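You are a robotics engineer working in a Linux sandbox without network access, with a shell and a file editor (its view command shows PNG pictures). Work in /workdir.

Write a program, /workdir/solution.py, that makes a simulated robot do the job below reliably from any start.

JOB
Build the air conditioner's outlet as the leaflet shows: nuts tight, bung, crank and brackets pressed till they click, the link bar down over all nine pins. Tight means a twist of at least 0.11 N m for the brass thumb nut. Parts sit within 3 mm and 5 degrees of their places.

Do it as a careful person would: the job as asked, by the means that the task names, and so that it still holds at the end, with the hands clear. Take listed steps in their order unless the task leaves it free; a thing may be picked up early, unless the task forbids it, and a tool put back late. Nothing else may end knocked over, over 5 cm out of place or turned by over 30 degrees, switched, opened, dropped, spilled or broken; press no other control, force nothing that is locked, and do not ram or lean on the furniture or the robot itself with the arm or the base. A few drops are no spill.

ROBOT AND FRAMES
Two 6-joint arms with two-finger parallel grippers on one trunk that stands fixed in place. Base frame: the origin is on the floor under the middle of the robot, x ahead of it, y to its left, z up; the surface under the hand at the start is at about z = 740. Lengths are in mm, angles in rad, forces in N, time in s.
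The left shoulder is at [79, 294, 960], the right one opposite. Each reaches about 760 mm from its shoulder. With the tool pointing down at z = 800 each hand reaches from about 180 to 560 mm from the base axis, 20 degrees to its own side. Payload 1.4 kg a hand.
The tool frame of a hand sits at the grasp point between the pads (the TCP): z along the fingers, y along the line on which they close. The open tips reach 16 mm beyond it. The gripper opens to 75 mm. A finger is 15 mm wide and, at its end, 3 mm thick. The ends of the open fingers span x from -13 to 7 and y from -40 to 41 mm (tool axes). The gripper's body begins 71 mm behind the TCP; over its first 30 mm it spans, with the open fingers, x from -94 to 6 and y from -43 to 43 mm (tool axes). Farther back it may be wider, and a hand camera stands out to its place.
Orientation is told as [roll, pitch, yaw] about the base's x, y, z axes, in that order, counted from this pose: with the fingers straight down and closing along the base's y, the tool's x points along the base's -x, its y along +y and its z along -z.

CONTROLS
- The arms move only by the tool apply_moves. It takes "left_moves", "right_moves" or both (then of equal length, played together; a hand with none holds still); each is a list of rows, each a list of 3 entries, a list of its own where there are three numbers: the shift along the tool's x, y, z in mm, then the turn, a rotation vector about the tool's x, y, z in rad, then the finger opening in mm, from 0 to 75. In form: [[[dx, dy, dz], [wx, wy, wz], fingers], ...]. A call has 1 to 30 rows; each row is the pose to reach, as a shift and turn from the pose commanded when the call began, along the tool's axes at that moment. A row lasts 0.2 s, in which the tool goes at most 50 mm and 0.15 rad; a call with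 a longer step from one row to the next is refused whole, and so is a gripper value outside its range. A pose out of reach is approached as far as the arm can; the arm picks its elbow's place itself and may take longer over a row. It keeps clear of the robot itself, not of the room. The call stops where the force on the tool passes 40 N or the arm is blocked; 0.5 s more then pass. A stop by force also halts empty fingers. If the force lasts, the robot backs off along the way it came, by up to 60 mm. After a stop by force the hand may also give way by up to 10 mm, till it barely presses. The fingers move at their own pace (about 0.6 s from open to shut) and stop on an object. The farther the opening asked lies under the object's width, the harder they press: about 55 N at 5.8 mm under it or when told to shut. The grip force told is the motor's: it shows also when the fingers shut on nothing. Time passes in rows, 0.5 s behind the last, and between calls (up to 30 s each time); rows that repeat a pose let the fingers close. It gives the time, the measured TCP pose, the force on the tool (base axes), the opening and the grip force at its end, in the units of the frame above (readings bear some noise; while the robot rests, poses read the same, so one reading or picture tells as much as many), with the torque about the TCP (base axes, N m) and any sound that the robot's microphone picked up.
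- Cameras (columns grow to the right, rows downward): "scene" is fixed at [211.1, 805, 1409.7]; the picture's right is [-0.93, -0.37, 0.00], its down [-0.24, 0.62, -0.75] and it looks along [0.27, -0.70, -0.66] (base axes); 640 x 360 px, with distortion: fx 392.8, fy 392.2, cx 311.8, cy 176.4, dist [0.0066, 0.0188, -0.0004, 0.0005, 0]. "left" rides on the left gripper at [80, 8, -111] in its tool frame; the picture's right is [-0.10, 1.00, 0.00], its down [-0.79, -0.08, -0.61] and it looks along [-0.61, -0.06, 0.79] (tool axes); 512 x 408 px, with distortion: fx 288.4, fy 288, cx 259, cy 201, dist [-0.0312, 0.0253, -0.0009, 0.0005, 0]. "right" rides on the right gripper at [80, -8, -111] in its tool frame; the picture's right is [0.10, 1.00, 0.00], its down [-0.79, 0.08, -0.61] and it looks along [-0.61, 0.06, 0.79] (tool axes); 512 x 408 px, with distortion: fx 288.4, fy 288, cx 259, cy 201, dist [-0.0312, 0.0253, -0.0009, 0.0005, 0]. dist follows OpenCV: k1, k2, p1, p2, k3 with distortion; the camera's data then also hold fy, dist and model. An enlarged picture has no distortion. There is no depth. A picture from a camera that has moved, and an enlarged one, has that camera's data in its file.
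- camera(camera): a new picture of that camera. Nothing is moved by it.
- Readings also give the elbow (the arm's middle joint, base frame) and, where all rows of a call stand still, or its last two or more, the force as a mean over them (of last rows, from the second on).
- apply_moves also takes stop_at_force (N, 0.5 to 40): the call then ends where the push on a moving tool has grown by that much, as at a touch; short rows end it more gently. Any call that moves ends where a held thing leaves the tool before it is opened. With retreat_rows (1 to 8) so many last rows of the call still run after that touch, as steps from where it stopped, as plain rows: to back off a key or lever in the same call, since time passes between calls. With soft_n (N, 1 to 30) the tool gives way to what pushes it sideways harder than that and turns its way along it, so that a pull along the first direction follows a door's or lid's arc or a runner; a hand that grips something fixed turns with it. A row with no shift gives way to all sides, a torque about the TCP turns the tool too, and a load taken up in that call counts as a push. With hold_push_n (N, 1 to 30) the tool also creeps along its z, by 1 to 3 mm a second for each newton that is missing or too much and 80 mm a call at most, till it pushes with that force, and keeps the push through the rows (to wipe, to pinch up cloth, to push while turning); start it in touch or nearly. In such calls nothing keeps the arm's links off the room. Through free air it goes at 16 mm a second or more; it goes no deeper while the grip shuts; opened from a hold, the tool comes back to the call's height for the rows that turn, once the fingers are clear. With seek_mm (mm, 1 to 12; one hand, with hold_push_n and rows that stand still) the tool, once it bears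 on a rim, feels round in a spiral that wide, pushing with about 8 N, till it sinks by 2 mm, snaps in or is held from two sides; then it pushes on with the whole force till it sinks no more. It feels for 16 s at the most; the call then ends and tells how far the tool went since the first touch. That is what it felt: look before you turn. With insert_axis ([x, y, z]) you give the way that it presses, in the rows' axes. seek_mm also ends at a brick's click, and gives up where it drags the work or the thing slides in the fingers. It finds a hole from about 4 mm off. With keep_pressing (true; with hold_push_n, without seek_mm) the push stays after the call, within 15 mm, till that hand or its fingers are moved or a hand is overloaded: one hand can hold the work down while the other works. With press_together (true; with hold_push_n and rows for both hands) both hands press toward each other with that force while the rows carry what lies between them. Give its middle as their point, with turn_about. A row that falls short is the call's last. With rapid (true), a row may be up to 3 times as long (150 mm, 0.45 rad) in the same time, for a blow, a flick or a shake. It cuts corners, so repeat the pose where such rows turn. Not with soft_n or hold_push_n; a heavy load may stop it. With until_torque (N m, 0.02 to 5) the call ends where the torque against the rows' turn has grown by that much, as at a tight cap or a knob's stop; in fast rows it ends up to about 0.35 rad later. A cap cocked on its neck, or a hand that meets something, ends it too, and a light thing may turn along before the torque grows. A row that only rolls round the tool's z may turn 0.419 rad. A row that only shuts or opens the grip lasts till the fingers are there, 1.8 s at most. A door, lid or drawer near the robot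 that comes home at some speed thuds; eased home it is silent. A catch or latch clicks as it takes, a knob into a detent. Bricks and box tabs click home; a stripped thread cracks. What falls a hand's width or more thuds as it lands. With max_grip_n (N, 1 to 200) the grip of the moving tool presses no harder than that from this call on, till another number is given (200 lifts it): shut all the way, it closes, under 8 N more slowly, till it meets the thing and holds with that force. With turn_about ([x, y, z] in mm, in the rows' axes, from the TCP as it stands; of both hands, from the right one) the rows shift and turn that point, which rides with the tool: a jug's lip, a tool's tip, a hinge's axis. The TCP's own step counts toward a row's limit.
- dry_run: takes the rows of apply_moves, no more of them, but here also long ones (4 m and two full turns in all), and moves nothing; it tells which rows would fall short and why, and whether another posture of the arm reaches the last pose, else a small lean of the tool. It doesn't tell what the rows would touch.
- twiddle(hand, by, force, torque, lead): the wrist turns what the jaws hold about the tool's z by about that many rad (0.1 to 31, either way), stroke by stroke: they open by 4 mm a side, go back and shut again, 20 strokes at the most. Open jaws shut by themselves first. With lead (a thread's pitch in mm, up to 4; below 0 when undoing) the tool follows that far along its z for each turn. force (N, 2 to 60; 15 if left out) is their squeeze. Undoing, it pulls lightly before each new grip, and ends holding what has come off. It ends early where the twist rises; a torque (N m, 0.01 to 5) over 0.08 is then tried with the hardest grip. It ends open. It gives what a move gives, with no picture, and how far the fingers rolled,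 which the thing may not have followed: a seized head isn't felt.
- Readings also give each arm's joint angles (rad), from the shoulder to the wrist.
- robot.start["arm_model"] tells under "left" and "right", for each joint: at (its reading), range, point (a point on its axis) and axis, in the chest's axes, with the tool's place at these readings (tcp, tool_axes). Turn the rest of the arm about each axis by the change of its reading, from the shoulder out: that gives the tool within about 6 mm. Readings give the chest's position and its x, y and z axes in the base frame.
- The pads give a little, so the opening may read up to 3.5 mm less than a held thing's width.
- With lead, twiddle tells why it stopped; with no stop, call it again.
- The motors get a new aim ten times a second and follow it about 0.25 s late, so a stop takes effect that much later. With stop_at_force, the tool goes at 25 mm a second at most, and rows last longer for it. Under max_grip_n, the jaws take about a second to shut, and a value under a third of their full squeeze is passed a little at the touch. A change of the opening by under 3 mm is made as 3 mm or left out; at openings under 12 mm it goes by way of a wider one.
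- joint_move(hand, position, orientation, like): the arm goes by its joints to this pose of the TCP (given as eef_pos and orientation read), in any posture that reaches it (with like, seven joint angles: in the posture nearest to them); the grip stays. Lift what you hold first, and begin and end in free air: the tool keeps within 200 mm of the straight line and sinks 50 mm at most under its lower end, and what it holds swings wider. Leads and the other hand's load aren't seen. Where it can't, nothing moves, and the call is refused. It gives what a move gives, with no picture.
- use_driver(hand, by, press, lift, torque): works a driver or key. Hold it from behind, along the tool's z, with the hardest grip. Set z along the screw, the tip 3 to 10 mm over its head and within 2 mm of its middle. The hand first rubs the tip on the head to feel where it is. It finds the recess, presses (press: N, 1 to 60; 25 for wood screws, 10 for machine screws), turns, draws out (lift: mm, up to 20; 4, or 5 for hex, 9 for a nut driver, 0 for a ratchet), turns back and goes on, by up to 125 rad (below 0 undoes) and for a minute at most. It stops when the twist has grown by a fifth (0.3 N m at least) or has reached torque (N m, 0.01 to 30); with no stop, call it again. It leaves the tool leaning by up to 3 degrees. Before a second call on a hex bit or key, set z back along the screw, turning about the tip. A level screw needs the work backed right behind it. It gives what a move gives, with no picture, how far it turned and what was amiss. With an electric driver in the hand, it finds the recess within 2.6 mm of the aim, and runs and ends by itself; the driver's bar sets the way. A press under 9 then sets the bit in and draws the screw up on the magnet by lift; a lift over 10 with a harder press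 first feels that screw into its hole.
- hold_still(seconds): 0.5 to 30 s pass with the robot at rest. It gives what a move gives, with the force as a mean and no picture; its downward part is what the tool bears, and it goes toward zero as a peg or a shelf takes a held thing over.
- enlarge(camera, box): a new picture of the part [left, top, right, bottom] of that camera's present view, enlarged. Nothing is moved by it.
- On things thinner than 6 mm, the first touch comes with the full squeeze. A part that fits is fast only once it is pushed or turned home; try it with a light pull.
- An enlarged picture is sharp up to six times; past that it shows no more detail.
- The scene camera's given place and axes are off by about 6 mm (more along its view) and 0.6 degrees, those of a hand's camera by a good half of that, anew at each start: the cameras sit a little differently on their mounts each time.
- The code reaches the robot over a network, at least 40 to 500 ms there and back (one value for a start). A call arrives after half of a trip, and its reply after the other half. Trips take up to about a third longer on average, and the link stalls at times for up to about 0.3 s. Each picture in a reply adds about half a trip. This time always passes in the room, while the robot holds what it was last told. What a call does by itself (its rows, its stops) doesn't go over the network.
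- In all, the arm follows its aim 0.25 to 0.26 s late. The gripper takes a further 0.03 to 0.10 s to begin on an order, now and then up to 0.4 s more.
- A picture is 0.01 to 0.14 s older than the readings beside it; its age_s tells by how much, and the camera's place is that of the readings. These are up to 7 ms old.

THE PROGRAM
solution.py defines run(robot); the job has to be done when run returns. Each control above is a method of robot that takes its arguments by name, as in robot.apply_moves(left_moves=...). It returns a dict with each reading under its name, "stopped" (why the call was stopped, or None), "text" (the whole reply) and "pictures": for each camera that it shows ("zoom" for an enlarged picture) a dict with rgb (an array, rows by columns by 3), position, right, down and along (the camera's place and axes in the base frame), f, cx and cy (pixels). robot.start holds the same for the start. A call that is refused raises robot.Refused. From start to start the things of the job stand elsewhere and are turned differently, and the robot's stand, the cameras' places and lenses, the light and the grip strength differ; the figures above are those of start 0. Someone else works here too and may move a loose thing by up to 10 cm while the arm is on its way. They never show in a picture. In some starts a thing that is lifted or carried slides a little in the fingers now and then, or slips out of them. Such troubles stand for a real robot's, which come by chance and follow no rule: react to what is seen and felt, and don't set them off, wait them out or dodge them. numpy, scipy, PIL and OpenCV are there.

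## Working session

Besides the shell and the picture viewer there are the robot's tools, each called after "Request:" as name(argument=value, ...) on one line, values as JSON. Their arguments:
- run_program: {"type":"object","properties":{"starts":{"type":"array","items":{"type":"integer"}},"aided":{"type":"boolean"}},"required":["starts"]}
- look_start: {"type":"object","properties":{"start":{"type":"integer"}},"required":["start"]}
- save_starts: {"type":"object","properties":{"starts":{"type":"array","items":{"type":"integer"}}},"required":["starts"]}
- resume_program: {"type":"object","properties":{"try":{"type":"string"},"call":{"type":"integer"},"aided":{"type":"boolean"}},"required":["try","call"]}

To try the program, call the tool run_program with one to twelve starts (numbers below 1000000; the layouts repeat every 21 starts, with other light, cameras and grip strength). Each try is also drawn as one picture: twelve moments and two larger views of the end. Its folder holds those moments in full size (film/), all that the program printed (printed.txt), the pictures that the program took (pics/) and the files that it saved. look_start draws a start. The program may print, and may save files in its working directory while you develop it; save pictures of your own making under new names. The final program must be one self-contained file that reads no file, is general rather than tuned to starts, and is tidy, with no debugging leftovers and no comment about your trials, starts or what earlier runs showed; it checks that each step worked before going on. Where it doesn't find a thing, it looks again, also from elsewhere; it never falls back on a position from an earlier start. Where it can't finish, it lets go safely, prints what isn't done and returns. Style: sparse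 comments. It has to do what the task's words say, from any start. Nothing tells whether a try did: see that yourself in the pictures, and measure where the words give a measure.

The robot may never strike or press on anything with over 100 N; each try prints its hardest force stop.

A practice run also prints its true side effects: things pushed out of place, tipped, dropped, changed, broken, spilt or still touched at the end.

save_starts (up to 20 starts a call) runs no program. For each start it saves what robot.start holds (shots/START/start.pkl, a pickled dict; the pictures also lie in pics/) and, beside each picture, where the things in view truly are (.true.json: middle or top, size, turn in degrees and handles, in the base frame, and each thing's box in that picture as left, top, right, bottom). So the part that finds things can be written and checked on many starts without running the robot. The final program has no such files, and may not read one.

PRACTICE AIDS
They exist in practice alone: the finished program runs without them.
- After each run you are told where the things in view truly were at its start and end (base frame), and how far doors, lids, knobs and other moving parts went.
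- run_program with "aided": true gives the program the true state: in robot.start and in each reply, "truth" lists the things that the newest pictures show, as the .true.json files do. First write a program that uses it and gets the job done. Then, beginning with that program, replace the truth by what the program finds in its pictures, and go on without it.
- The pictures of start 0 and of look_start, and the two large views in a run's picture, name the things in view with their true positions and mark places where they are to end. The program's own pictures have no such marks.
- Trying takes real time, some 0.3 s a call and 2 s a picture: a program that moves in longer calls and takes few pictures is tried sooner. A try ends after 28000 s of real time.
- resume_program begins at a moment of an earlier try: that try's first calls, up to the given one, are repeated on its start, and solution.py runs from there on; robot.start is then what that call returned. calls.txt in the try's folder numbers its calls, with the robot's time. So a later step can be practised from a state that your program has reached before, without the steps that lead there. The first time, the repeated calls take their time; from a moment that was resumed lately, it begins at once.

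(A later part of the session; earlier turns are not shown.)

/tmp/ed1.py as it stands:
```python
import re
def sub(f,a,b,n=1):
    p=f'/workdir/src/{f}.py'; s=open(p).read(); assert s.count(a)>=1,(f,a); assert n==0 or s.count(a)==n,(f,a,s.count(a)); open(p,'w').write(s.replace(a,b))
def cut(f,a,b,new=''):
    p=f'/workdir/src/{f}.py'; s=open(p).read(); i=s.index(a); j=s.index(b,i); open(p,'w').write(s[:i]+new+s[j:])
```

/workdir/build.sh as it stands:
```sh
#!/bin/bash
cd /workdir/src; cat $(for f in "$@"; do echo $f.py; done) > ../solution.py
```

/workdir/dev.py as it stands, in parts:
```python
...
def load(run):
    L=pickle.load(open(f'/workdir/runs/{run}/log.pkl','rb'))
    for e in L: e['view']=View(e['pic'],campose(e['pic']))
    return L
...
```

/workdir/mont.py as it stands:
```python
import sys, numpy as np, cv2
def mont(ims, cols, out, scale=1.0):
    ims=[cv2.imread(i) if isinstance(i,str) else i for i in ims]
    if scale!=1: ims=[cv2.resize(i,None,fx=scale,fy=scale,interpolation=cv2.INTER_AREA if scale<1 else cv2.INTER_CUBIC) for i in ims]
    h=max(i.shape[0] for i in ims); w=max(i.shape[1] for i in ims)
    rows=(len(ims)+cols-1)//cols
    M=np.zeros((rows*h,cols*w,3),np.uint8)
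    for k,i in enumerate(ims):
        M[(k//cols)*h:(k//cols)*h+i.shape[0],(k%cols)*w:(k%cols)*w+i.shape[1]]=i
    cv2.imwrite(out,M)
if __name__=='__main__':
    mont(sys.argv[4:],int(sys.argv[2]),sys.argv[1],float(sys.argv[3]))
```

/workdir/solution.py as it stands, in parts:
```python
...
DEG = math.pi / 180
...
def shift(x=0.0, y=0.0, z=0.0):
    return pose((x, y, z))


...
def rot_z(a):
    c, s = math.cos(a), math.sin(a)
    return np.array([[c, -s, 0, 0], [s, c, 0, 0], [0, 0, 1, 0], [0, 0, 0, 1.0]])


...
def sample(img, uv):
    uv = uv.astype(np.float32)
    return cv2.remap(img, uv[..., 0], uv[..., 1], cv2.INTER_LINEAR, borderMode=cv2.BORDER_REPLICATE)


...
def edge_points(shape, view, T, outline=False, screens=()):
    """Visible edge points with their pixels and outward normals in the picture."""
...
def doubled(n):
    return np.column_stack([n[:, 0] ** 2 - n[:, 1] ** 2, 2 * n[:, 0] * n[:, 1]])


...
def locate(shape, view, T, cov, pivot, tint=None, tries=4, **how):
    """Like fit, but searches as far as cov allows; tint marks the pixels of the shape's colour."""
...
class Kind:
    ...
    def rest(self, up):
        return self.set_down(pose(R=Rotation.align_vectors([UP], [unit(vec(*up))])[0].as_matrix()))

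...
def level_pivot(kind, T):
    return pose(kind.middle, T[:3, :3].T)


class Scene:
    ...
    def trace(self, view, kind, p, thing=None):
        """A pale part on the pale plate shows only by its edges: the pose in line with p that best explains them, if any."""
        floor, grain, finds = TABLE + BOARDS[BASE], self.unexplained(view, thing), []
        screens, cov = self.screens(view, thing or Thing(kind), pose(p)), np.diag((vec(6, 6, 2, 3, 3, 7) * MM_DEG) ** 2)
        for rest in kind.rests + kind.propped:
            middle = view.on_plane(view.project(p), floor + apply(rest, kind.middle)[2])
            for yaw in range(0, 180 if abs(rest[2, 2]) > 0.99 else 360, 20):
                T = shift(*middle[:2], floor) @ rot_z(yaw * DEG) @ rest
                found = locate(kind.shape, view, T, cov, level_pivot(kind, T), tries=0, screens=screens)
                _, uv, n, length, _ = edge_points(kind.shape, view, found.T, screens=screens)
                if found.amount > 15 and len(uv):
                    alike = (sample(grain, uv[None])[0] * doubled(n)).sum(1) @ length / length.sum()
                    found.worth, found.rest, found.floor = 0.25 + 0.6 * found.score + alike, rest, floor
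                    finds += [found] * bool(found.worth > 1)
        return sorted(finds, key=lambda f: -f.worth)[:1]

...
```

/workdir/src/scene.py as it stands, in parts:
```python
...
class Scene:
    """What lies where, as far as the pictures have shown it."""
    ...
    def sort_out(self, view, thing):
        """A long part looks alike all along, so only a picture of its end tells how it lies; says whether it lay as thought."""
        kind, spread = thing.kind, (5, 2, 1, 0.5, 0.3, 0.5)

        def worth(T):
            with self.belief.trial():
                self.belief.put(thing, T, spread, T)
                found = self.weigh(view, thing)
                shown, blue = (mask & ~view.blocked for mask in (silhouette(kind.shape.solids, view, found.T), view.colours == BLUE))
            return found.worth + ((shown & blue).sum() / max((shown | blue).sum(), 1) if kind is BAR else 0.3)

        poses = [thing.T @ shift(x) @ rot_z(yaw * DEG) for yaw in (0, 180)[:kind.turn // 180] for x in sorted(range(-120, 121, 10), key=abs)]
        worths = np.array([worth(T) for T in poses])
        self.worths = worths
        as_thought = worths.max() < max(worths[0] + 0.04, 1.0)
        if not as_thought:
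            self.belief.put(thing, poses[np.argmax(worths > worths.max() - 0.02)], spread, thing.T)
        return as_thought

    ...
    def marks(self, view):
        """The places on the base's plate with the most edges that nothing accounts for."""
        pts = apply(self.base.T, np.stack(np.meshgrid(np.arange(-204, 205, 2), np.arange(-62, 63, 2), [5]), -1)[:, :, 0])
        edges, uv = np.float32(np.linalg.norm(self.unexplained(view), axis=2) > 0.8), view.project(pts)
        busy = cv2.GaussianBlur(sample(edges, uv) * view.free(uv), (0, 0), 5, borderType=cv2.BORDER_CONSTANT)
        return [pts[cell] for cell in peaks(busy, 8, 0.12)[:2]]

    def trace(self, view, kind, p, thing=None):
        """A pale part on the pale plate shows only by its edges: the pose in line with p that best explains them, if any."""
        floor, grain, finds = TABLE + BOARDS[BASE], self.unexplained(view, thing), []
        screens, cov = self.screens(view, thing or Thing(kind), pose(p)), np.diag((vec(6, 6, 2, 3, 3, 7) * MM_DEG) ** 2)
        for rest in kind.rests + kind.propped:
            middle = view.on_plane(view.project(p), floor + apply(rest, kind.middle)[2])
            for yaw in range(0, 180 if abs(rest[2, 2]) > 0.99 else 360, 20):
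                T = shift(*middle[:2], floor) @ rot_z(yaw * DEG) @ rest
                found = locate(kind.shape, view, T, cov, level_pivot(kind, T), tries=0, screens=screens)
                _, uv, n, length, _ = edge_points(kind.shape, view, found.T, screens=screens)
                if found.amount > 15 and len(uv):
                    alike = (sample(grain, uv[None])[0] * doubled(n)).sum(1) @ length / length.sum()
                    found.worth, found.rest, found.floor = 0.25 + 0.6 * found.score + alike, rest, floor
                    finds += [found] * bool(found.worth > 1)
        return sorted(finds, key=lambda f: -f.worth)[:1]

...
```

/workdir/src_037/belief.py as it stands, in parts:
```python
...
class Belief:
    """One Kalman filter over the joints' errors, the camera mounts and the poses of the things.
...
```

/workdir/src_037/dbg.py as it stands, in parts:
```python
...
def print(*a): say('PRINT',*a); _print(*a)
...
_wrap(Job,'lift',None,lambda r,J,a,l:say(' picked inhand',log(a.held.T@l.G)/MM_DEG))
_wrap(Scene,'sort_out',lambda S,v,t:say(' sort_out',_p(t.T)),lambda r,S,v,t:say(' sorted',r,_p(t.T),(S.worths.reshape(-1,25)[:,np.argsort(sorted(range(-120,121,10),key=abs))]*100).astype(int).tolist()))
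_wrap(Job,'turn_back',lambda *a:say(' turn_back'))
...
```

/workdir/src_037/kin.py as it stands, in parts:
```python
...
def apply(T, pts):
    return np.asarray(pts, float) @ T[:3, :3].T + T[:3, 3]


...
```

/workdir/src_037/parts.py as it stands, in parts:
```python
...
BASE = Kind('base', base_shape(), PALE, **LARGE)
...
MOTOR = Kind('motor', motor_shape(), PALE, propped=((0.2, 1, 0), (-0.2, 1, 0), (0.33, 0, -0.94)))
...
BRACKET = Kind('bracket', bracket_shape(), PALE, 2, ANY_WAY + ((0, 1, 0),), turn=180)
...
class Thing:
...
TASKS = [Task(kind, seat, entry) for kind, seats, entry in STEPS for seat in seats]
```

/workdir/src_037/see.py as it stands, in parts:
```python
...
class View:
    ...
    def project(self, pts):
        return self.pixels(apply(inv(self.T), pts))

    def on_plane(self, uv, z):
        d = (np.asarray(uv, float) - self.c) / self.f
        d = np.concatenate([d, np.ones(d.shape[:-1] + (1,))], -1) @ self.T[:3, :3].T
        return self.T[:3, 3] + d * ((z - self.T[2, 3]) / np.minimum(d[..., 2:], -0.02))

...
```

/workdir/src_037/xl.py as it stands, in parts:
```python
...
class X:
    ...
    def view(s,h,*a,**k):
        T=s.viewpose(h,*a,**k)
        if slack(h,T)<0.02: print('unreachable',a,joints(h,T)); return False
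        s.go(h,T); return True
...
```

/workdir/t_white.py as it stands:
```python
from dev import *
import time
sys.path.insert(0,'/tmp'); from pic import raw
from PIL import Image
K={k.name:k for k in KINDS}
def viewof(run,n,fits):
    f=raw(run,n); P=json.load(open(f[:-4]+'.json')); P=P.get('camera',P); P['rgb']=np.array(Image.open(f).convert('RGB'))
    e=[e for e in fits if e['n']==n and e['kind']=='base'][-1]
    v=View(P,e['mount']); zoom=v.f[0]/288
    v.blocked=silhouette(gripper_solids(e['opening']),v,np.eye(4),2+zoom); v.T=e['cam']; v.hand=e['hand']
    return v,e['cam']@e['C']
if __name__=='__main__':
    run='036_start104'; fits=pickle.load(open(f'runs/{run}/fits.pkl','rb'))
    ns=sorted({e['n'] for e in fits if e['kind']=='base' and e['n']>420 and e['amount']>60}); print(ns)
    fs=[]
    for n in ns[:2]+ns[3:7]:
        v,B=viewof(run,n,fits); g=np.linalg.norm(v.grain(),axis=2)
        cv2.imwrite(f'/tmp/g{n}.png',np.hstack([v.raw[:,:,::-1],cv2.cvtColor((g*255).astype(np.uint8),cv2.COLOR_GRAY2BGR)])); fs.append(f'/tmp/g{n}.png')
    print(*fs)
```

```bash
cd /workdir && cat > /tmp/e.py <<'E'
exec(open('/tmp/ed1.py').read())
sub('scene',"""        for rest in kind.rests + kind.propped:
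            middle = view.on_plane(view.project(p), floor + apply(rest, kind.middle)[2])
""","""        for i, rest in enumerate(kind.rests + kind.leanings[::-1]):
            if i == len(kind.rests + kind.propped) and any(f.worth > 1.2 for f in finds):
                break
            middle = view.on_plane(view.project(p), floor + apply(rest, kind.middle)[2])
""")
sub('scene',"        self.worths = worths\n","")
sub('dbg',",(S.worths.reshape(-1,25)[:,np.argsort(sorted(range(-120,121,10),key=abs))]*100).astype(int).tolist()","")
E
python /tmp/e.py; cat dev.py | head -20; grep -n "" runs/037_start0/out.txt | sed -n '1,400p' | grep -v FIT | cut -c1-170 | sed -n '20,90p'
```

```text
import pickle,sys,glob,json,os
from mont import mont
for _f in ['kin','see']+[m for m in ['parts','belief','scene','plan'] if os.path.exists(f'/workdir/src/{m}.py')]: exec(open(f'/workdir/src/{_f}.py').read())
np.set_printoptions(precision=2,suppress=True,linewidth=170)
def campose(P): return pose(P['position'], Rotation.from_matrix(np.array([P['right'],P['down'],P['along']]).T).as_matrix())
def load(run):
    L=pickle.load(open(f'/workdir/runs/{run}/log.pkl','rb'))
    for e in L: e['view']=View(e['pic'],campose(e['pic']))
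    return L
def draw(view,items,k=2,outline=False,gain=1.0,crop=None):
    im=view.raw[:,:,::-1]
    if gain!=1: im=(255*(im/255.)**(1/gain)).astype(np.uint8)
    im=cv2.resize(im,None,fx=k,fy=k,interpolation=cv2.INTER_CUBIC)
    for i,(s,T) in enumerate(items):
        _,uv,n,_,c=edge_points(s,view,T,outline)
        for p in uv: cv2.circle(im,tuple(np.round(((p+.5)*k-.5)*8).astype(int)),6,[(0,0,255),(0,255,0),(255,0,255),(0,255,255)][i%4],-1,cv2.LINE_AA,3)
    if crop is not None: im=im[int(crop[1]*k):int(crop[3]*k),int(crop[0]*k):int(crop[2]*k)]
    return im
def grid(view,box=None,k=3,step=10,gain=1.0):
    if box is None: box=(0,0,view.w,view.h)
20:  71 c36       trim [ 1.6  1.4 -0.4] 0.2
21:  74 c38       trim [-1.5 -0.1  0.7] 0.2
22:  78 c40       trim [-0.1 -0.3 -0. ] 0.3
23:  81 c42       trim [-0.2  0.3  0.6] 0.5
24:  86 c44       trim [-1.7  0.1  0.3] 0.1
25:  93 c46       trim [0.8 0.  0.5] 0.3
26:  96 c48       trim [-0.5  0.5  0.2] 0.4
27:  99 c50       trim [-1.   1.  -0.1] 0.1
28:  99 c51   thing base [517.3  43.4 739.7] y-87 t0 w0.94
29:  99 c51   thing louvre [377.4  57.4 760.1] y86 t2 w0.94
30:  99 c51   thing link bar [304.2  62.6 758.9] y-94 t1 w0.90
31:  99 c51   thing rack [350.3  59.3 740. ] y86 t0 w0.90
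32:  99 c51   thing vane block [455.  332.4 740.2] y2 t0 w0.81
33:  99 c51   thing parts block [ 454.5 -242.2  740.1] y2 t0 w0.96
34:  99 c51   thing leaflet [671.7 -66.2 744.9] y-90 t1 w0.92
35:  99 c51   thing vane [474.6 419.8 739.9] y94 t0 w1.41
36:  99 c51   thing vane [728.1 198.1 740. ] y140 t0 w1.39
37:  99 c51   thing vane [274.8 450.6 740. ] y157 t0 w1.39
38:  99 c51   thing vane [574.2 359.2 745. ] y-87 t0 w1.38
39:  99 c51   thing vane [385.8 418.6 740. ] y-98 t1 w1.37
40:  99 c51   thing vane [679.6 450.7 739.8] y62 t0 w1.36
41:  99 c51   thing vane [337.9 305.8 754.8] y-88 t1 w1.33
42:  99 c51   thing vane [268.3 370.5 740. ] y16 t1 w1.30
43:  99 c51   thing motor [ 293.7 -336.4  740.4] y-48 t1 w1.70
44:  99 c51   thing bracket [ 631.1 -118.1  745.7] y-171 t90 w1.42
45:  99 c51   thing bracket [ 589.5 -337.9  745.8] y137 t90 w1.40
46:  99 c51   thing nut [249.   72.6 739.9] y-0 t0 w1.45
47:  99 c51   thing nut [ 621.3 -148.   740. ] y-0 t0 w1.43
48:  99 c51   thing crank [ 437.4 -332.1  746.7] y102 t90 w1.31
49:  99 c51   thing bung [ 477.5 -337.6  739.9] y0 t0 w1.52
50:  99 c51  shortfall 0
51:  99 c51  shortfall 0
52:  99 c51  shortfall 0
53:  99 c51  shortfall 0
55: 135 c53       trim [0.2 0.4 0.2] 0.2
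56: 135 c54     v27 see parts block 0.79/78 s4 [ 2.6 -1.2 -1.3 -0.  -0.1 -0.2] 
57: 135 c55     v28 see motor 0.98/143 s0 [-0.   0.   0.7 -0.2 -0.2  0. ] 
58: 135 c55   examine motor True [ 295.  -337.4  740. ] y-47 t0 w1.47
59: 135 c55  carry motor right w28.2 cost2.5 from [ 294.9 -337.4  759.5] y133 t0 to [ 537.9 -113.8  763.2] y93 t0 base
60: 140 c56       trim [0.4 0.3 0.5] 0.3
61: 140 c57     v29 see motor 0.95/126 s5 [ 0.1 -1.8  0.  -0.6 -0.1 -0.2] 
62: 144 c58       trim [ 0.1 -0.  -0.2] 0.5
63: 144 c59     v30 see motor 0.97/127 s1 [ 0.4  0.1 -0.2 -0.6 -0.1 -0.1] 
64: 148 c61     v31 see motor 0.98/152 s2 [ 0.2 -0.6  0.1 -0.5  0.1 -0.3] 
65: 157 c67     v32 held motor 0.93/123 s1 [-0.8 -0.   0.   0.4 -0.3  0. ] 
66: 157 c67  picked inhand [-0.3  0.  -0.5  0.2 -0.5  0.1]
67: 163 c69       trim [ 0.6 -0.1 -0.1] 0.4
68: 163 c69 DROP motor [ 515.9 -121.6  821.4] y-87 t0 on base [164.8  -9.4  97.1]
69: 164 c70   forget motor [ 516.4 -121.3  820.6] y-87 t0
70: 166 c71 PRINT again: the motor has slipped out of the fingers
71: 166 c71  search motor
72: 171 c72       trim [ 0.1 -0.2 -0.1] 0.1
73: 171 c73     v33 see base 0.98/250 s3 [ 0.7 -0.4 -1.   0.   0.  -0.2] 
74: 171 c73     v33 see parts block 0.74/83 s2 [-0.9  0.4  0.9 -0.1 -0.  -0.1] 
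75: 189 c74       trim [-0.2 -1.  -1.5] 0.3
76: 189 c75     v34 see base 0.97/212 s2 [-0.2  0.  -0.   0.1  0.   0.2] 
77: 201 c76       trim [-0.3  0.4  0.8] 0.4
78: 201 c77     v35 see base 0.99/249 s2 [ 0.3  0.3 -0.8 -0.1  0.  -0.1] 
79: 201 c78     v36 see motor 0.84/159 s0 [-0.1 -0.  -0.5  0.  -0.4  0. ] 
80: 201 c78   examine motor True [ 519.4 -123.2  744.2] y49 t0 w1.21
81: 222 c79       trim [ 0.   0.6 -0.7] 0.3
82: 222 c80     v37 see base 0.98/214 s2 [ 0.3  0.1 -0.4  0.1  0.   0. ] 
83: 222 c81     v38 see motor 0.86/149 s0 [ 0.  -0.  -0.3  0.2  0.1 -0.2] 
84: 222 c81  carry motor right w4.8 cost5.1 from [ 519.6 -126.4  783.8] y93 t10 to [ 535.8 -111.4  783.3] y-42 t10 base
85: 230 c83       trim [-0.3 -0.7 -0.7] 0.3
86: 230 c84     v39 see motor 0.81/125 s4 [ 1.6 -1.2  0.4 -0.1  0.1 -0.6] 
87: 234 c85       trim [-0.1  0.2  0.9] 0.3
88: 234 c86     v40 see motor 0.93/78 s1 [ 0.4  0.1 -0.4 -0.1  0.1  0.1] 
89: 237 c88     v41 see motor 0.84/86 s2 [ 0.3 -0.7 -0.5  0.6  0.1 -0.1] 
90: 242 c92     v42 held motor 0.78/119 s1 [-0.6  0.2 -0.3 -0.3 -0.6  0.1] 
91: 242 c92  picked inhand [-0.8 -0.   0.1 -0.3 -0.9  0.1]
```

```bash
cd /workdir && cat > t_white4.py <<'E'
from t_white import *
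run='037_start0'; fits=pickle.load(open(f'runs/{run}/fits.pkl','rb'))
st=pickle.load(open('shots/0/start.pkl','rb'))
ns=sorted({e['n'] for e in fits if e['kind']=='base' and e['n']>60 and e['amount']>60}); print(ns)
for n in ns[-14:]:
    v,B=viewof(run,n,fits); S=Scene(Belief(st)); S.base=Thing(BASE,B); S.things=[S.base]+[Thing(t.kind,seat=t.seat) for t in TASKS if t.kind is MOTOR]; v.load=None
    for p in S.marks(v):
        for kind in (BRACKET,):
            t0=time.process_time(); F=S.trace(v,kind,p); print(n,p,kind.name,[(round(f.worth,2),apply(f.T,kind.middle),f.T[:3,2],f.T[:3,0]) for f in F],'%.1f'%(time.process_time()-t0))
E
python t_white4.py; grep -n "DROP\|PRINT" runs/037_start0/out.txt; grep -i bracket runs/037_start0/*.txt | grep -v out.txt | head
```

```text
[65, 73, 74, 83, 91, 99, 100, 101, 102, 103, 104, 105, 106, 127, 129, 133, 136, 138, 140, 144, 145, 150, 155, 157, 178, 180, 184, 186, 196, 198, 258, 260, 262, 264, 266]
155 [497.93 179.81 743.87] bracket [(np.float64(1.14), array([494.46, 190.1 , 760.29]), array([0.87, 0.03, 0.49]), array([-0.04,  1.  , -0.  ]))] 29.4
157 [493.07 188.22 744.31] bracket [(np.float64(1.04), array([493.44, 190.41, 760.96]), array([0.9 , 0.03, 0.44]), array([-0.04,  1.  ,  0.  ]))] 26.3
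178 [493.  187.9 743.5] bracket [(np.float64(1.01), array([493.28, 190.54, 760.68]), array([0.9 , 0.02, 0.43]), array([-0.03,  1.  ,  0.01]))] 29.1
178 [500.23 238.38 743.62] bracket [] 28.7
180 [498.29 212.42 744.34] bracket [(np.float64(1.15), array([470.48, 235.8 , 760.63]), array([-0.02,  0.03,  1.  ]), array([-0.06,  1.  , -0.03]))] 29.0
180 [494.31 172.17 744.35] bracket [(np.float64(1.1), array([494.46, 190.02, 760.76]), array([ 0.88, -0.01,  0.48]), array([0.01, 1.  , 0.01]))] 25.3
184 [496.37 163.27 743.91] bracket [(np.float64(1.2), array([494.81, 188.99, 759.67]), array([0.87, 0.02, 0.49]), array([-0.02,  1.  ,  0.01]))] 27.8
186 [489.81 180.18 744.12] bracket [(np.float64(1.08), array([494.51, 190.04, 760.81]), array([0.88, 0.01, 0.48]), array([-0.01,  1.  ,  0.01]))] 24.3
186 [546.65 165.05 744.19] bracket [] 26.7
196 [492.29 187.89 743.75] bracket [] 22.8
198 [494.57 174.56 744.29] bracket [(np.float64(1.12), array([494.6 , 189.64, 760.18]), array([0.88, 0.01, 0.48]), array([-0.02,  1.  ,  0.  ]))] 24.5
258 [492.86 188.79 744.35] bracket [] 22.0
260 [494.91 186.59 744.37] bracket [] 29.2
262 [490.59 188.23 744.26] bracket [] 21.1
266 [492.66 190.23 744.29] bracket [] 20.7
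68: 163 c69 DROP motor [ 515.9 -121.6  821.4] y-87 t0 on base [164.8  -9.4  97.1]
70: 166 c71 PRINT again: the motor has slipped out of the fingers
176: 440 c177 DROP bracket [475.9 191.7 803.7] y93 t0 on base [-149.8  -34.5   81.5]
178: 444 c179 PRINT again: the bracket has slipped out of the fingers
347: 834 c335 PRINT again: the bracket is not where it seemed to be
369: 918 c350 PRINT again: the bracket is not where it seemed to be
392: 984 c370 PRINT again: the bracket is not where it seemed to be
465:1181 c434 PRINT again: the bracket is not where it seemed to be
483:1221 c448 PRINT again: the bracket is not where it seemed to be
506:1283 c472 PRINT again: the bracket is not where it seemed to be
562:1415 c533 PRINT again: the bracket is not where it seemed to be
630:1579 c601 PRINT again: the bracket is not where it seemed to be
650:1630 c619 PRINT again: the bracket is not where it seemed to be
651:1630 c619 PRINT GAVE UP the bracket could not be fitted
652:1630 c619 PRINT not done: bung
653:1630 c619 PRINT not done: nut
654:1630 c619 PRINT not done: nut
655:1630 c619 PRINT not done: crank
656:1630 c619 PRINT not done: vane
657:1630 c619 PRINT not done: vane
658:1630 c619 PRINT not done: vane
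659:1630 c619 PRINT not done: vane
660:1630 c619 PRINT not done: vane
661:1630 c619 PRINT not done: vane
662:1630 c619 PRINT not done: vane
663:1630 c619 PRINT not done: vane
664:1630 c619 PRINT not done: link bar
665:1630 c619 PRINT not done: bracket
666:1630 c619 PRINT not done: louvre
runs/037_start0/printed.txt:again: the bracket has slipped out of the fingers
runs/037_start0/printed.txt:again: the bracket is not where it seemed to be
runs/037_start0/printed.txt:again: the bracket is not where it seemed to be
runs/037_start0/printed.txt:again: the bracket is not where it seemed to be
runs/037_start0/printed.txt:again: the bracket is not where it seemed to be
runs/037_start0/printed.txt:again: the bracket is not where it seemed to be
runs/037_start0/printed.txt:again: the bracket is not where it seemed to be
runs/037_start0/printed.txt:again: the bracket is not where it seemed to be
runs/037_start0/printed.txt:again: the bracket is not where it seemed to be
runs/037_start0/printed.txt:again: the bracket is not where it seemed to be
```

```bash
cd /workdir && cat > /tmp/e.py <<'E'
exec(open('/tmp/ed1.py').read())
cut('scene',"        for i, rest in enumerate(kind.rests + kind.leanings[::-1]):","        return sorted(finds, key=lambda f: -f.worth)[:1]",
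"""        for rest in kind.rests + kind.leanings:
            if rest is kind.leanings[0] and any(f.worth > 1.2 for f in finds):
                break
            middle = view.on_plane(view.project(p), floor + apply(rest, kind.middle)[2])
            for yaw in range(0, 180 if abs(rest[2, 2]) > 0.99 else 360, 20):
                T = shift(*middle[:2], floor) @ rot_z(yaw * DEG) @ rest
                found = locate(kind.shape, view, T, cov, level_pivot(kind, T), tries=0, screens=screens)
                _, uv, n, length, _ = edge_points(kind.shape, view, found.T, screens=screens)
                if found.amount > 15 and len(uv):
                    alike = (sample(grain, uv[None])[0] * doubled(n)).sum(1) @ length / length.sum()
                    found.worth, found.rest, found.floor = 0.25 + 0.6 * found.score + alike, rest, floor
                    finds += [found] * bool(found.worth > 1)
""")
E
python /tmp/e.py; ./build.sh kin see parts belief arm scene plan job; wc solution.py; awk '{l=length($0); if(l>120)a++; if(l>130)b++; if(l>140)c++} END{print a,b,c}' solution.py
cat > /tmp/unused.py <<'E'
import ast,re,collections
src=open('/workdir/solution.py').read(); t=ast.parse(src)
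names=collections.Counter(re.findall(r'[A-Za-z_]\w*',src))
for n in ast.walk(t):
    if isinstance(n,(ast.FunctionDef,ast.ClassDef)) and names[n.name]<2: print('unused def',n.name)
    if isinstance(n,ast.Name) and isinstance(n.ctx,ast.Store) and names[n.id]<2: print('unused name',n.id,n.lineno)
    if isinstance(n,ast.Attribute) and isinstance(n.ctx,ast.Store) and names[n.attr]<2: print('unused attr',n.attr,n.lineno)
    if isinstance(n,ast.alias) and names[(n.asname or n.name).split('.')[0]]<2: print('unused import',n.name)
    if isinstance(n,ast.FunctionDef):
        loads={m.id for m in ast.walk(n) if isinstance(m,ast.Name) and isinstance(m.ctx,ast.Load)}
        for a in n.args.args+n.args.kwonlyargs:
            if a.arg not in loads and a.arg!='self': print('unused arg',n.name,a.arg)
        for m in ast.walk(n):
            if isinstance(m,ast.Name) and isinstance(m.ctx,ast.Store) and m.id not in loads and m.id!='_': print('unused local',n.name,m.id)
stores={n.attr for n in ast.walk(t) if isinstance(n,ast.Attribute) and isinstance(n.ctx,ast.Store)}
loads={n.attr for n in ast.walk(t) if isinstance(n,ast.Attribute) and isinstance(n.ctx,ast.Load)}
print('attrs never read',stores-loads)
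E
python /tmp/unused.py; cat src/e3.py
```

```text
  2998  19515 153321 solution.py
81 19 4
unused local worth k
unused local blobs n
unused attr raw 194
attrs never read {'of', 'raw', 'edges'}

def EXPERIMENT(J,mode):
    rng=np.random.default_rng(int(abs(J.arms['left'].read[0,3])*10+abs(J.arms['right'].read[1,3])*100))
    KK=dict(u=BUNG,m=MOTOR,n=NUT,c=CRANK,v=VANE,b=BRACKET,l=BAR,L=LOUVRE)
    todo=[KK[c] for c in mode]; done=[]; lift0=J.lift; fit0=J.fit; cur=[None]
    def fit(t):
        cur[0]=t
        try: return fit0(t)
        except Trouble as e:
            print('GAVE UP',e); return True
    J.fit=fit
    def lift(arm,leg):
        lift0(arm,leg); t=arm.held
        if t.kind in todo and leg.site.anchor is J.scene.base and not any(d is cur[0] for d in done) and (t.kind is not VANE or rng.random()<.5):
            todo.remove(t.kind); done.append(cur[0])
            A=arm.pose(); B=raised(J.planner.world(leg.site)@leg.onto@inv(t.T),leg.site.entry+25)
            for _ in range(200):
                s=rng.uniform(0,1); C=B.copy(); d=(A-B)[:3,3]*(1,1,0); C[:3,3]+=unit(d)*min(s*90,np.linalg.norm(d))+rng.normal(size=3)*(10,10,0)
                C[2,3]=max(C[2,3],TABLE+rng.uniform(75,105)) if t.kind in SMALL else C[2,3]+15
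                if J.planner.reach(arm.hand,C[None],20)[0]>.05 and J.planner.relief().room(C[None],60,2)[0]>0: break
            else: C=B
            J.travel(arm,C); say('DROP',t.kind.name,_p(arm.pose()@t.T),'on base',apply(inv(J.scene.base.T)@arm.pose(),t.middle()))
            arm.fingers(min(arm.width+16,75),3); arm.dropped=True; J.check_load(arm)
    J.lift=lift
```

```bash
cd /workdir && sed -n 1,400p src/job.py
```

```text
# ---------------------------------------------------------------- the job

PARKED = ((220, 500, 990), 30)
FINGER_VIEWS = (((420, 100, 900), -10, 10), ((400, 200, 900), -30, 10), ((440, 40, 900), -20, 20))
SURVEY = (((400, 150, 980), -10, 10), ((480, 40, 1000), -50, 20, 20), ((450, 250, 1000), -60, 10, 10),
          ((400, 170, 990), -80, -10, 10), ((310, 240, 990), -40), ((215, 200, 980), -90),
          ((420, 440, 1010), -80, -20, 10), ((460, 390, 990), 110, -10, -10), ((370, 320, 980), 120, 0, -10),
          ((215, 330, 980), 90))
SNAP_TRAVEL = {BUNG: 4.5, CRANK: 3.0, BRACKET: 3.0}
# Where a hole is sought, along and across the camera's line of sight, which the pictures tell least about.
NUDGES = ((0, 0), (0, 0), (-2.2, 0), (1.8, 0), (-4.4, 0), (0, 1.3), (0, -1.3), (3.8, 0), (-1, 0))
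# Sideways shift and rise, counted from the rim, of a part that feels for its hole.
SPIRAL = ([((0.5 + i / 18) * circle(1, 6)[i % 6], 0.5 - i / 8) for i in range(24)] +
          [(np.zeros(2), z) for z in (-3, -3.7, -4.4, -5, -5.1, -5)])
# A nut is drawn up to this twist, under this push, in turns of so many degrees, once it is no higher than this over its seat.
TIGHT, LEAN, WRENCHES, SNUG_AT = 0.18, 16.0, (11, 14, 17), 1.8
VANE_PIN = shift(0, 17, 58)
AXES = np.vstack([np.eye(3), -np.eye(3)])


class Trouble(Exception):
    """Something didn't go as it was meant to."""


def mirrored(hand, p, yaw, pitch=0, roll=0):
    s = SIDE[hand]
    return aimed((p[0], p[1] * s, p[2]), yaw * s, pitch, roll * s)


def surroundings(kind, T, margin):
    box = np.stack(np.meshgrid(*zip(kind.low - margin, kind.high + margin)), -1).reshape(-1, 3)
    return apply(T, box)


def misfit(kind, T, goal):
    """How far the part's foot lies beside its goal and over it, each at worst."""
    foot = level(oblong(kind.low[0], kind.high[0], kind.low[1], kind.high[1]) * (1 if kind in (BAR, LOUVRE) else 0.5), 0)
    d = apply(T, foot) - apply(goal, foot)
    return np.hypot(d[:, 0], d[:, 1]).max(), d[:, 2].max()


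def near_end(kind, T, hand):
    ends = apply(T, [(side * (kind.high[0] - 30), 0, 5) for side in (1, -1)])
    return min(ends, key=lambda p: shoulder_distance(hand, p))


def in_place(kind, T, seat):
    d = inv(seat) @ T
    yaw = wrap(heading(d) / DEG, kind.turn) if kind.turn else 0
    beside, over = misfit(kind, d, rot_z(heading(d) - yaw * DEG))
    if kind is LOUVRE:
        # Once it is down between the brackets' prongs, it can be off only lengthwise.
        return abs(d[0, 3]) < 4.5 and beside < 8 and over < 7
    widest, highest = {NUT: (2.7, 2.5 + LEFT_AT[NUT]), BAR: (3.2, 3.6)}.get(kind, (2.7, 2.5))
    return beside < widest and over < highest and abs(yaw) < 4 and tilt(d) < 4.5 * DEG


class Job:
    def __init__(self, robot):
        self.belief = Belief(robot.start)
        self.scene = Scene(self.belief)
        self.planner, self.refused = Planner(self.scene), robot.Refused
        self.arms = {hand: Arm(robot, hand, self.belief) for hand in SIDE}
        self.lost, self.searches = collections.defaultdict(list), -1
        self.busy = sorted(SIDE, key=lambda hand: abs(self.arms[hand].read[1, 3]))

    # ------------------------------------------------------------ getting about

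    def use(self, hand):
        """That arm, with the other one out of its way."""
        for other in [h for h in self.busy if h != hand]:
            self.travel(self.arms[other], mirrored(other, *PARKED), 75)
            self.busy.remove(other)
        self.busy = [hand] * (hand is not None)
        return self.arms.get(hand)

    def travel(self, arm, T, opening=None):
        for _ in range(3):
            way = self.planner.way(arm, T, opening or 0)
            if arm.swing(way[:-1]) and arm.swing(way[-1:], 4, opening):
                return arm.trim()
            if arm.held:
                self.check_load(arm)
        raise Trouble('the arm was stopped on its way')

    def go(self, arm, T, step, stir=0, **how):
        if not arm.line(T, step, stir, **how):
            if arm.held:
                self.check_load(arm)
            raise Trouble('the arm was stopped')

    def hover(self, arm, T, step=6, **how):
        self.go(arm, T, step, 6, **how)
        if arm.force[2] < 4:
            arm.trim()

    def hit(self, arm, T):
        """Brings the tool to T, and rather a little too low than too high."""
        lower = 0.0
        for _ in range(4):
            miss = (arm.pose() - T)[:3, 3]
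            if np.hypot(*miss[:2]) < 0.9 and -1.5 < miss[2] < 0.4 + lower / 2:
                return
            lower = np.clip(lower + 0.6 * miss[2], 0, 1.5)
            self.go(arm, raised(T, -lower), 2, 5)

    # ------------------------------------------------------------ looking

    def calibrate(self, arm):
        for view in FINGER_VIEWS:
            self.travel(arm, mirrored(arm.hand, *view), 75)
            views = [arm.look()] + [arm.look(apply(arm.pose(), [(0, y, 4)]), 4) for y in (-38, 38)]
            if self.belief.match_fingers(arm.hand, views):
                return
        raise Trouble('the fingers do not show in their camera')

    def survey(self, first=False):
        views = []
        for hand in sorted(SIDE, key=lambda h: h not in self.busy):
            arm = self.use(hand)
            if first:
                self.calibrate(arm)
            for view in SURVEY:
                self.travel(arm, mirrored(hand, *view), 75)
                views.append(arm.look())
        self.scene.study(views)
        if self.scene.base is None:
            raise Trouble('the base was not found')

    def approach(self, hand, p, which=0, wide=False):
        """Brings a camera, if it can be that hand's, close to p; which tells from which side."""
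        options, hands = [], sorted(SIDE, key=lambda h: h != hand)
        for short in range(0, 400, 60):
            for hand in hands:
                if len(options) <= which:
                    near = p + short * unit((root(hand) - p) * (1, 1, 0))
                    options += [(hand, T) for T in self.planner.vantages(hand, near, wide)]
            if options:
                break
        else:
            raise Trouble('no camera gets near enough')
        hand, T = options[which % len(options)]
        arm = self.use(hand)
        self.travel(arm, T, 75)
        return arm

    def spot(self, view, board, slip=None, but=None):
        """Whether the board shows in the picture; where the louvre hides the base, the link bar stands in for it."""
        good = False
        if board.kind is BASE and any(t.held or t.seat is not None for t in self.scene.all(LOUVRE)):
            for bar in [t for t in self.scene.all(BAR) if t.seat is not None and t is not but]:
                self.belief.put(bar, board.T @ bar.seat, (0.7, 0.5, 0.5, 1, 0.2, 0.15), board.T, board)
                good = self.scene.see(view, bar, 0.7).good
                self.belief.forget(bar)
        return self.scene.see(view, board, 0.6, None if good else slip).good or good

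    def sight(self, arm, board):
        """Makes sure of where the base or a block lies; says whether it shows from here, about where it was."""
        self.belief.loosen(board, (1.5, 1.5, 0, 0, 0, 0.5))
        if self.spot(arm.look(), board, (8, 8, 0, 0, 0, 3)):
            return True
        for view in SURVEY[:4]:
            self.travel(arm, mirrored(arm.hand, *view))
            view = arm.look()
            if self.scene.see(view, board, 0.8, (8, 8, 0, 0, 0, 3)).good:
                break
            if self.scene.find_large(board.kind, [view], 0.6) and self.scene.see(view, board, 0.65).good:
                break
        return False

    def inspect(self, thing, hand):
        """Makes sure where and how a loose part lies; what isn't plain must be borne out from another side."""
        kind, guessed = thing.kind, False
        for which in range(4 if kind in SMALL else 2):
            arm = self.approach(hand, thing.middle(), which)
            view = arm.look()
            self.scene.review(view)
            if thing not in self.scene.things:
                break
            if kind in SMALL:
                view = arm.look(thing.middle() + (kind.radius + 18) * AXES, 4)
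            if thing.lodged or kind not in SMALL:
                self.belief.loosen(thing, (2, 2, 0.2, 0.3, 0.3, 4) if kind in SMALL else (4, 4, 1, 0.5, 0.3, 1))
            if (thing.lodged or kind not in SMALL or guessed) and self.scene.see(view, thing, 0.62 if guessed else 0.7).good:
                return kind in SMALL or self.find_end(thing, hand)
            guessed = kind in SMALL and self.scene.examine(view, thing)
            if guessed and (thing.worth > 1.25 or which == 3):
                return
        self.scene.mistaken.append((kind, thing.middle()))
        self.scene.forget(thing)
        raise Trouble('the %s is not where it seemed to be' % kind.name)

    def find_end(self, thing, hand):
        for _ in range(3):
            view = self.approach(hand, near_end(thing.kind, thing.T, hand)).look()
            as_thought = self.scene.sort_out(view, thing)
            self.scene.see(view, thing, 0.7)
            if as_thought:
                return

    def seek(self, kind, p):
        self.searches += 1
        view = self.approach(nearest_hand(p), p, self.searches % 4, True).look()
        self.scene.review(view)
        if kind in SMALL:
            self.scene.find_small([view], True)
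        else:
            any(self.scene.find_large(kind, [view], 0.7, fallen) for fallen in (None, 6, 28, 62))

    def search(self, kind):
        """Looks for a missing part around where one was lost, then all over the table, then along the base."""
        for p in self.lost[kind][::-1][:2] * 2:
            if self.scene.missing(kind):
                self.seek(kind, p)
        if not self.scene.loose(kind):
            self.survey()
        for x in (-130, 0, 130):
            if not self.scene.loose(kind):
                self.seek(kind, apply(self.scene.base.T, (x, 0, 0)))

    def check_load(self, arm, view=None, touched=True):
        """Sees how the part sits in the fingers now; it turns far only where it has touched something."""
        thing = arm.held
        if arm.dropped or arm.width < arm.grip_width / 2:
            self.belief.reframe(thing, arm.hand, arm.q, arm.pose(), False)
            self.scene.forget(thing)
            arm.held = None
            arm.line(raised(arm.pose(), 30), 8, 2)
            raise Trouble('the %s has slipped out of the fingers' % thing.kind.name)
        view = view or arm.look(surroundings(thing.kind, arm.pose() @ thing.T, 8))
        self.belief.loosen(thing, (0.15, 0.05, 0.15, 0.1, 0.4, 0.1), np.zeros(3))
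        return self.scene.see(view, thing, 0.5, (3, 0.3, 3, 1, 8 if touched else 3, 1))

    def read_seat(self, arm, thing, guess):
        """Where the part sits on the base as this camera sees it, or None if it doesn't show there."""
        base, kind = self.scene.base, thing.kind
        view = arm.look(surroundings(kind, base.T @ guess, 16), 4)
        self.spot(view, base, but=thing)
        spread = (1.5, 1.5, 3, 1.5, 1.5, 4 if kind.turn else 0.1) if kind in SMALL else (1.5, 1.5, 3, 2, 0.8, 0.4)
        self.belief.put(thing, base.T @ guess, spread, base.T, base)
        if kind is LOUVRE:
            self.scene.sort_out(view, thing)
        found = self.scene.see(view, thing, 0.6, (0, 0, 0, 0, 0, 20) if kind in (VANE, CRANK) else None)
        return inv(base.T) @ thing.T if found.good else None

    def measure(self, hand, thing, guess, seat):
        """The part's pose on the base; a doubtful one is looked at again from elsewhere."""
        sits = None
        for which in range(-1, 3):
            T = self.scene.base.T @ guess
            p = near_end(LOUVRE, T, hand) if thing.kind is LOUVRE else apply(T, thing.kind.middle)
            if which >= 0 or hand in self.busy and self.arms[hand].sees(p):
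                arm = self.arms[hand] if which < 0 else self.approach(hand, p, which)
                seen = self.read_seat(arm, thing, guess) if self.sight(arm, self.scene.base) else None
                if seen is not None and (sits is not None or in_place(thing.kind, seen, seat)):
                    return seen
                sits = sits if seen is None else seen
        return sits

    # ------------------------------------------------------------ picking and placing

    def grasp(self, arm, thing, leg):
        kind, grip = thing.kind, thing.T @ leg.G
        opening = self.planner.opening(thing, grip, leg.first_clear)
        clear = apply(thing.T, kind.shape.corners)[:, 2].max() - apply(grip, CLOUD)[:, 2].min() + 5
        self.travel(arm, raised(grip, clear + 25), min(leg.width + 40, 75))
        for rise in (clear, 0):
            found = self.scene.see(arm.look(surroundings(kind, thing.T, 15), 4), thing, 0.45)
            if found.shown and not found.good:
                raise Trouble('the %s does not lie as it did' % kind.name)
            if rise:
                self.hover(arm, raised(thing.T @ leg.G, rise), 12, opening=opening)
        self.go(arm, thing.T @ leg.G, 5, 6)
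        self.scene.see(arm.look(surroundings(kind, thing.T, 8)), thing)
        self.hit(arm, thing.T @ leg.G)
        self.belief.reframe(thing, arm.hand, arm.q, arm.pose(), True)
        arm.held, arm.dropped, arm.clicked, thing.lodged = thing, False, False, False
        arm.fingers(0, max_grip_n=200)
        arm.grip_width = arm.width
        centre = apply(thing.T, leg.centre)
        thing.T = shift(y=-centre[1]) @ thing.T
        self.belief.loosen(thing, (0.4, 0.2, 0.4, 1, 2, 1.5), centre)
        if not -3.6 < arm.width - leg.width < 1.5 or arm.width < 0.7:
            self.release(arm, max(leg.first_clear, arm.width))
            raise Trouble('the fingers did not close on the %s' % kind.name)

    def lift(self, arm, leg):
        start, kind = arm.pose(), arm.held.kind
        self.go(arm, raised(start, 14), 3.5)
        self.go(arm, raised(start, 40), 13, 2)
        found = self.check_load(arm)
        if found.amount > 25 and found.score < 0.25:
            self.go(arm, raised(start, 14), 13)
            arm.line(start, 3.5, 2)
            self.release(arm, leg.first_clear)
            raise Trouble('the %s has turned in the fingers' % kind.name)

    def release(self, arm, clear):
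        thing, T = arm.held, arm.pose()
        self.belief.reframe(thing, arm.hand, arm.q, T, False)
        self.belief.loosen(thing, (1, 1, 2, 2, 2, 2 * bool(thing.kind.turn)))
        arm.held = None
        arm.fingers(self.planner.opening(thing, T, clear), 2)
        arm.line(raised(T, 35), 7, 2)

    def watch(self, arm, anchor, goal, touched=False):
        """One picture of the held part together with where it is to go."""
        thing = arm.held
        view = arm.look(np.vstack([surroundings(thing.kind, T, 14) for T in (arm.pose() @ thing.T, goal)]), 3.5)
        if anchor:
            self.spot(view, anchor, (2, 2, 0, 0, 0, 0.5))
        self.check_load(arm, view, touched)

    def place(self, arm, site, onto):
        """Lowers the held part onto the site, or into it."""
        thing, kind, entry = arm.held, arm.held.kind, site.entry
        seated = site.anchor is self.scene.base
        clicks = seated and kind in CLICKING
        last = SNAP_TRAVEL[kind] if clicks else LEFT_AT[kind] - 0.7 if seated else 0.3
        nudge = np.zeros(2)

        def goal(rise=0.0, aside=0.0):
            return shift(*nudge + aside) @ self.planner.world(site) @ shift(z=rise) @ onto

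        def aim(*how):
            return goal(*how) @ inv(thing.T)

        def possible():
            return self.planner.possible(arm, aim(0 if clicks else last, -nudge), 1.3 if clicks else 3.5)

        def depth():
            """How far the part has gone in, and how it lies beside the hole."""
            with self.belief.trial():
                self.belief.loosen(site.anchor, (2, 2, 3, 1, 1, 1), goal()[:3, 3])
                self.watch(arm, site.anchor, goal(), True)
                T = arm.pose() @ thing.T
                return entry - misfit(kind, T, goal())[1], (T - goal())[:2, 3] + nudge

        def arrive():
            for _ in range(2):
                if not possible():
                    raise Trouble('the %s does not get to its place as it is held' % kind.name)
                self.travel(arm, raised(aim(), entry + 25))
                if not site.anchor or self.sight(arm, site.anchor):
                    return
            raise Trouble('the %s does not lie as it did' % site.anchor.kind.name)

        arrive()
        self.watch(arm, site.anchor, goal())
        if not entry:
            self.hover(arm, raised(aim(), 8), 8)
            self.watch(arm, site.anchor, goal())
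            return arm.line(raised(aim(), -0.7), 1.5, 3)
        presses = 0
        for tries, (along, aside) in enumerate(NUDGES):
            if presses == 3 or not possible():
                break
            ray = unit((goal() - aim() @ self.belief.mount(arm.hand))[:2, 3])
            across = vec(-ray[1], ray[0])
            nudge = (0.5 - along if kind is BUNG else along) * ray + aside * across
            for _ in range(3):
                command = arm.aim(aim(entry + 3))
                self.hover(arm, aim(entry + 3))
                self.watch(arm, site.anchor, goal(), tries > 0)
                if gap(command, arm.aim(aim(entry + 3)))[0] < 1.5 and misfit(kind, arm.pose() @ thing.T, goal())[0] < 2:
                    break
            if tries:
                arm.play([arm.aim(aim(entry + rise, aside)) for aside, rise in SPIRAL])
            dip = 5 if kind in SMALL else 8
            arm.line(aim(entry - dip), 1.5, 3)
            sunk, beside = depth()
            # The bung only enters its hole under a push, so it must be seen to stand right over it.
            centred = np.linalg.norm(beside - nudge) < 2.5 and abs(beside @ across) < 0.5 + 0.15 * tries
            inside = sunk > 3 or clicks and kind is BUNG and sunk > 0.3 and centred
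            if not inside and sunk > 1.2:
                arm.line(aim(entry - dip - 2.5), 1.5, 3)
                inside = depth()[0] > max(3.5, sunk + 1.2)
            if inside:
                arm.line(aim(last), 2, 3)
                if not clicks or self.press(arm) or depth()[0] > 3.2:
                    return
                presses += 1
            self.go(arm, aim(entry + 6), 3)
            self.hover(arm, arm.spun(aim(entry + 12), 0.006), 3)
            if not self.sight(arm, site.anchor):
                arrive()
        raise Trouble('the %s does not go in' % kind.name)

    @staticmethod
    def press(arm):
        thing = arm.held
        thing.fast = arm.press((arm.pose() @ thing.T)[:3, 3], 35, SNAP_TRAVEL[thing.kind] + 1)
        return thing.fast

    def leave(self, arm, leg):
        thing, site = arm.held, leg.site
        self.place(arm, site, leg.onto)
        self.release(arm, leg.last_clear)
```

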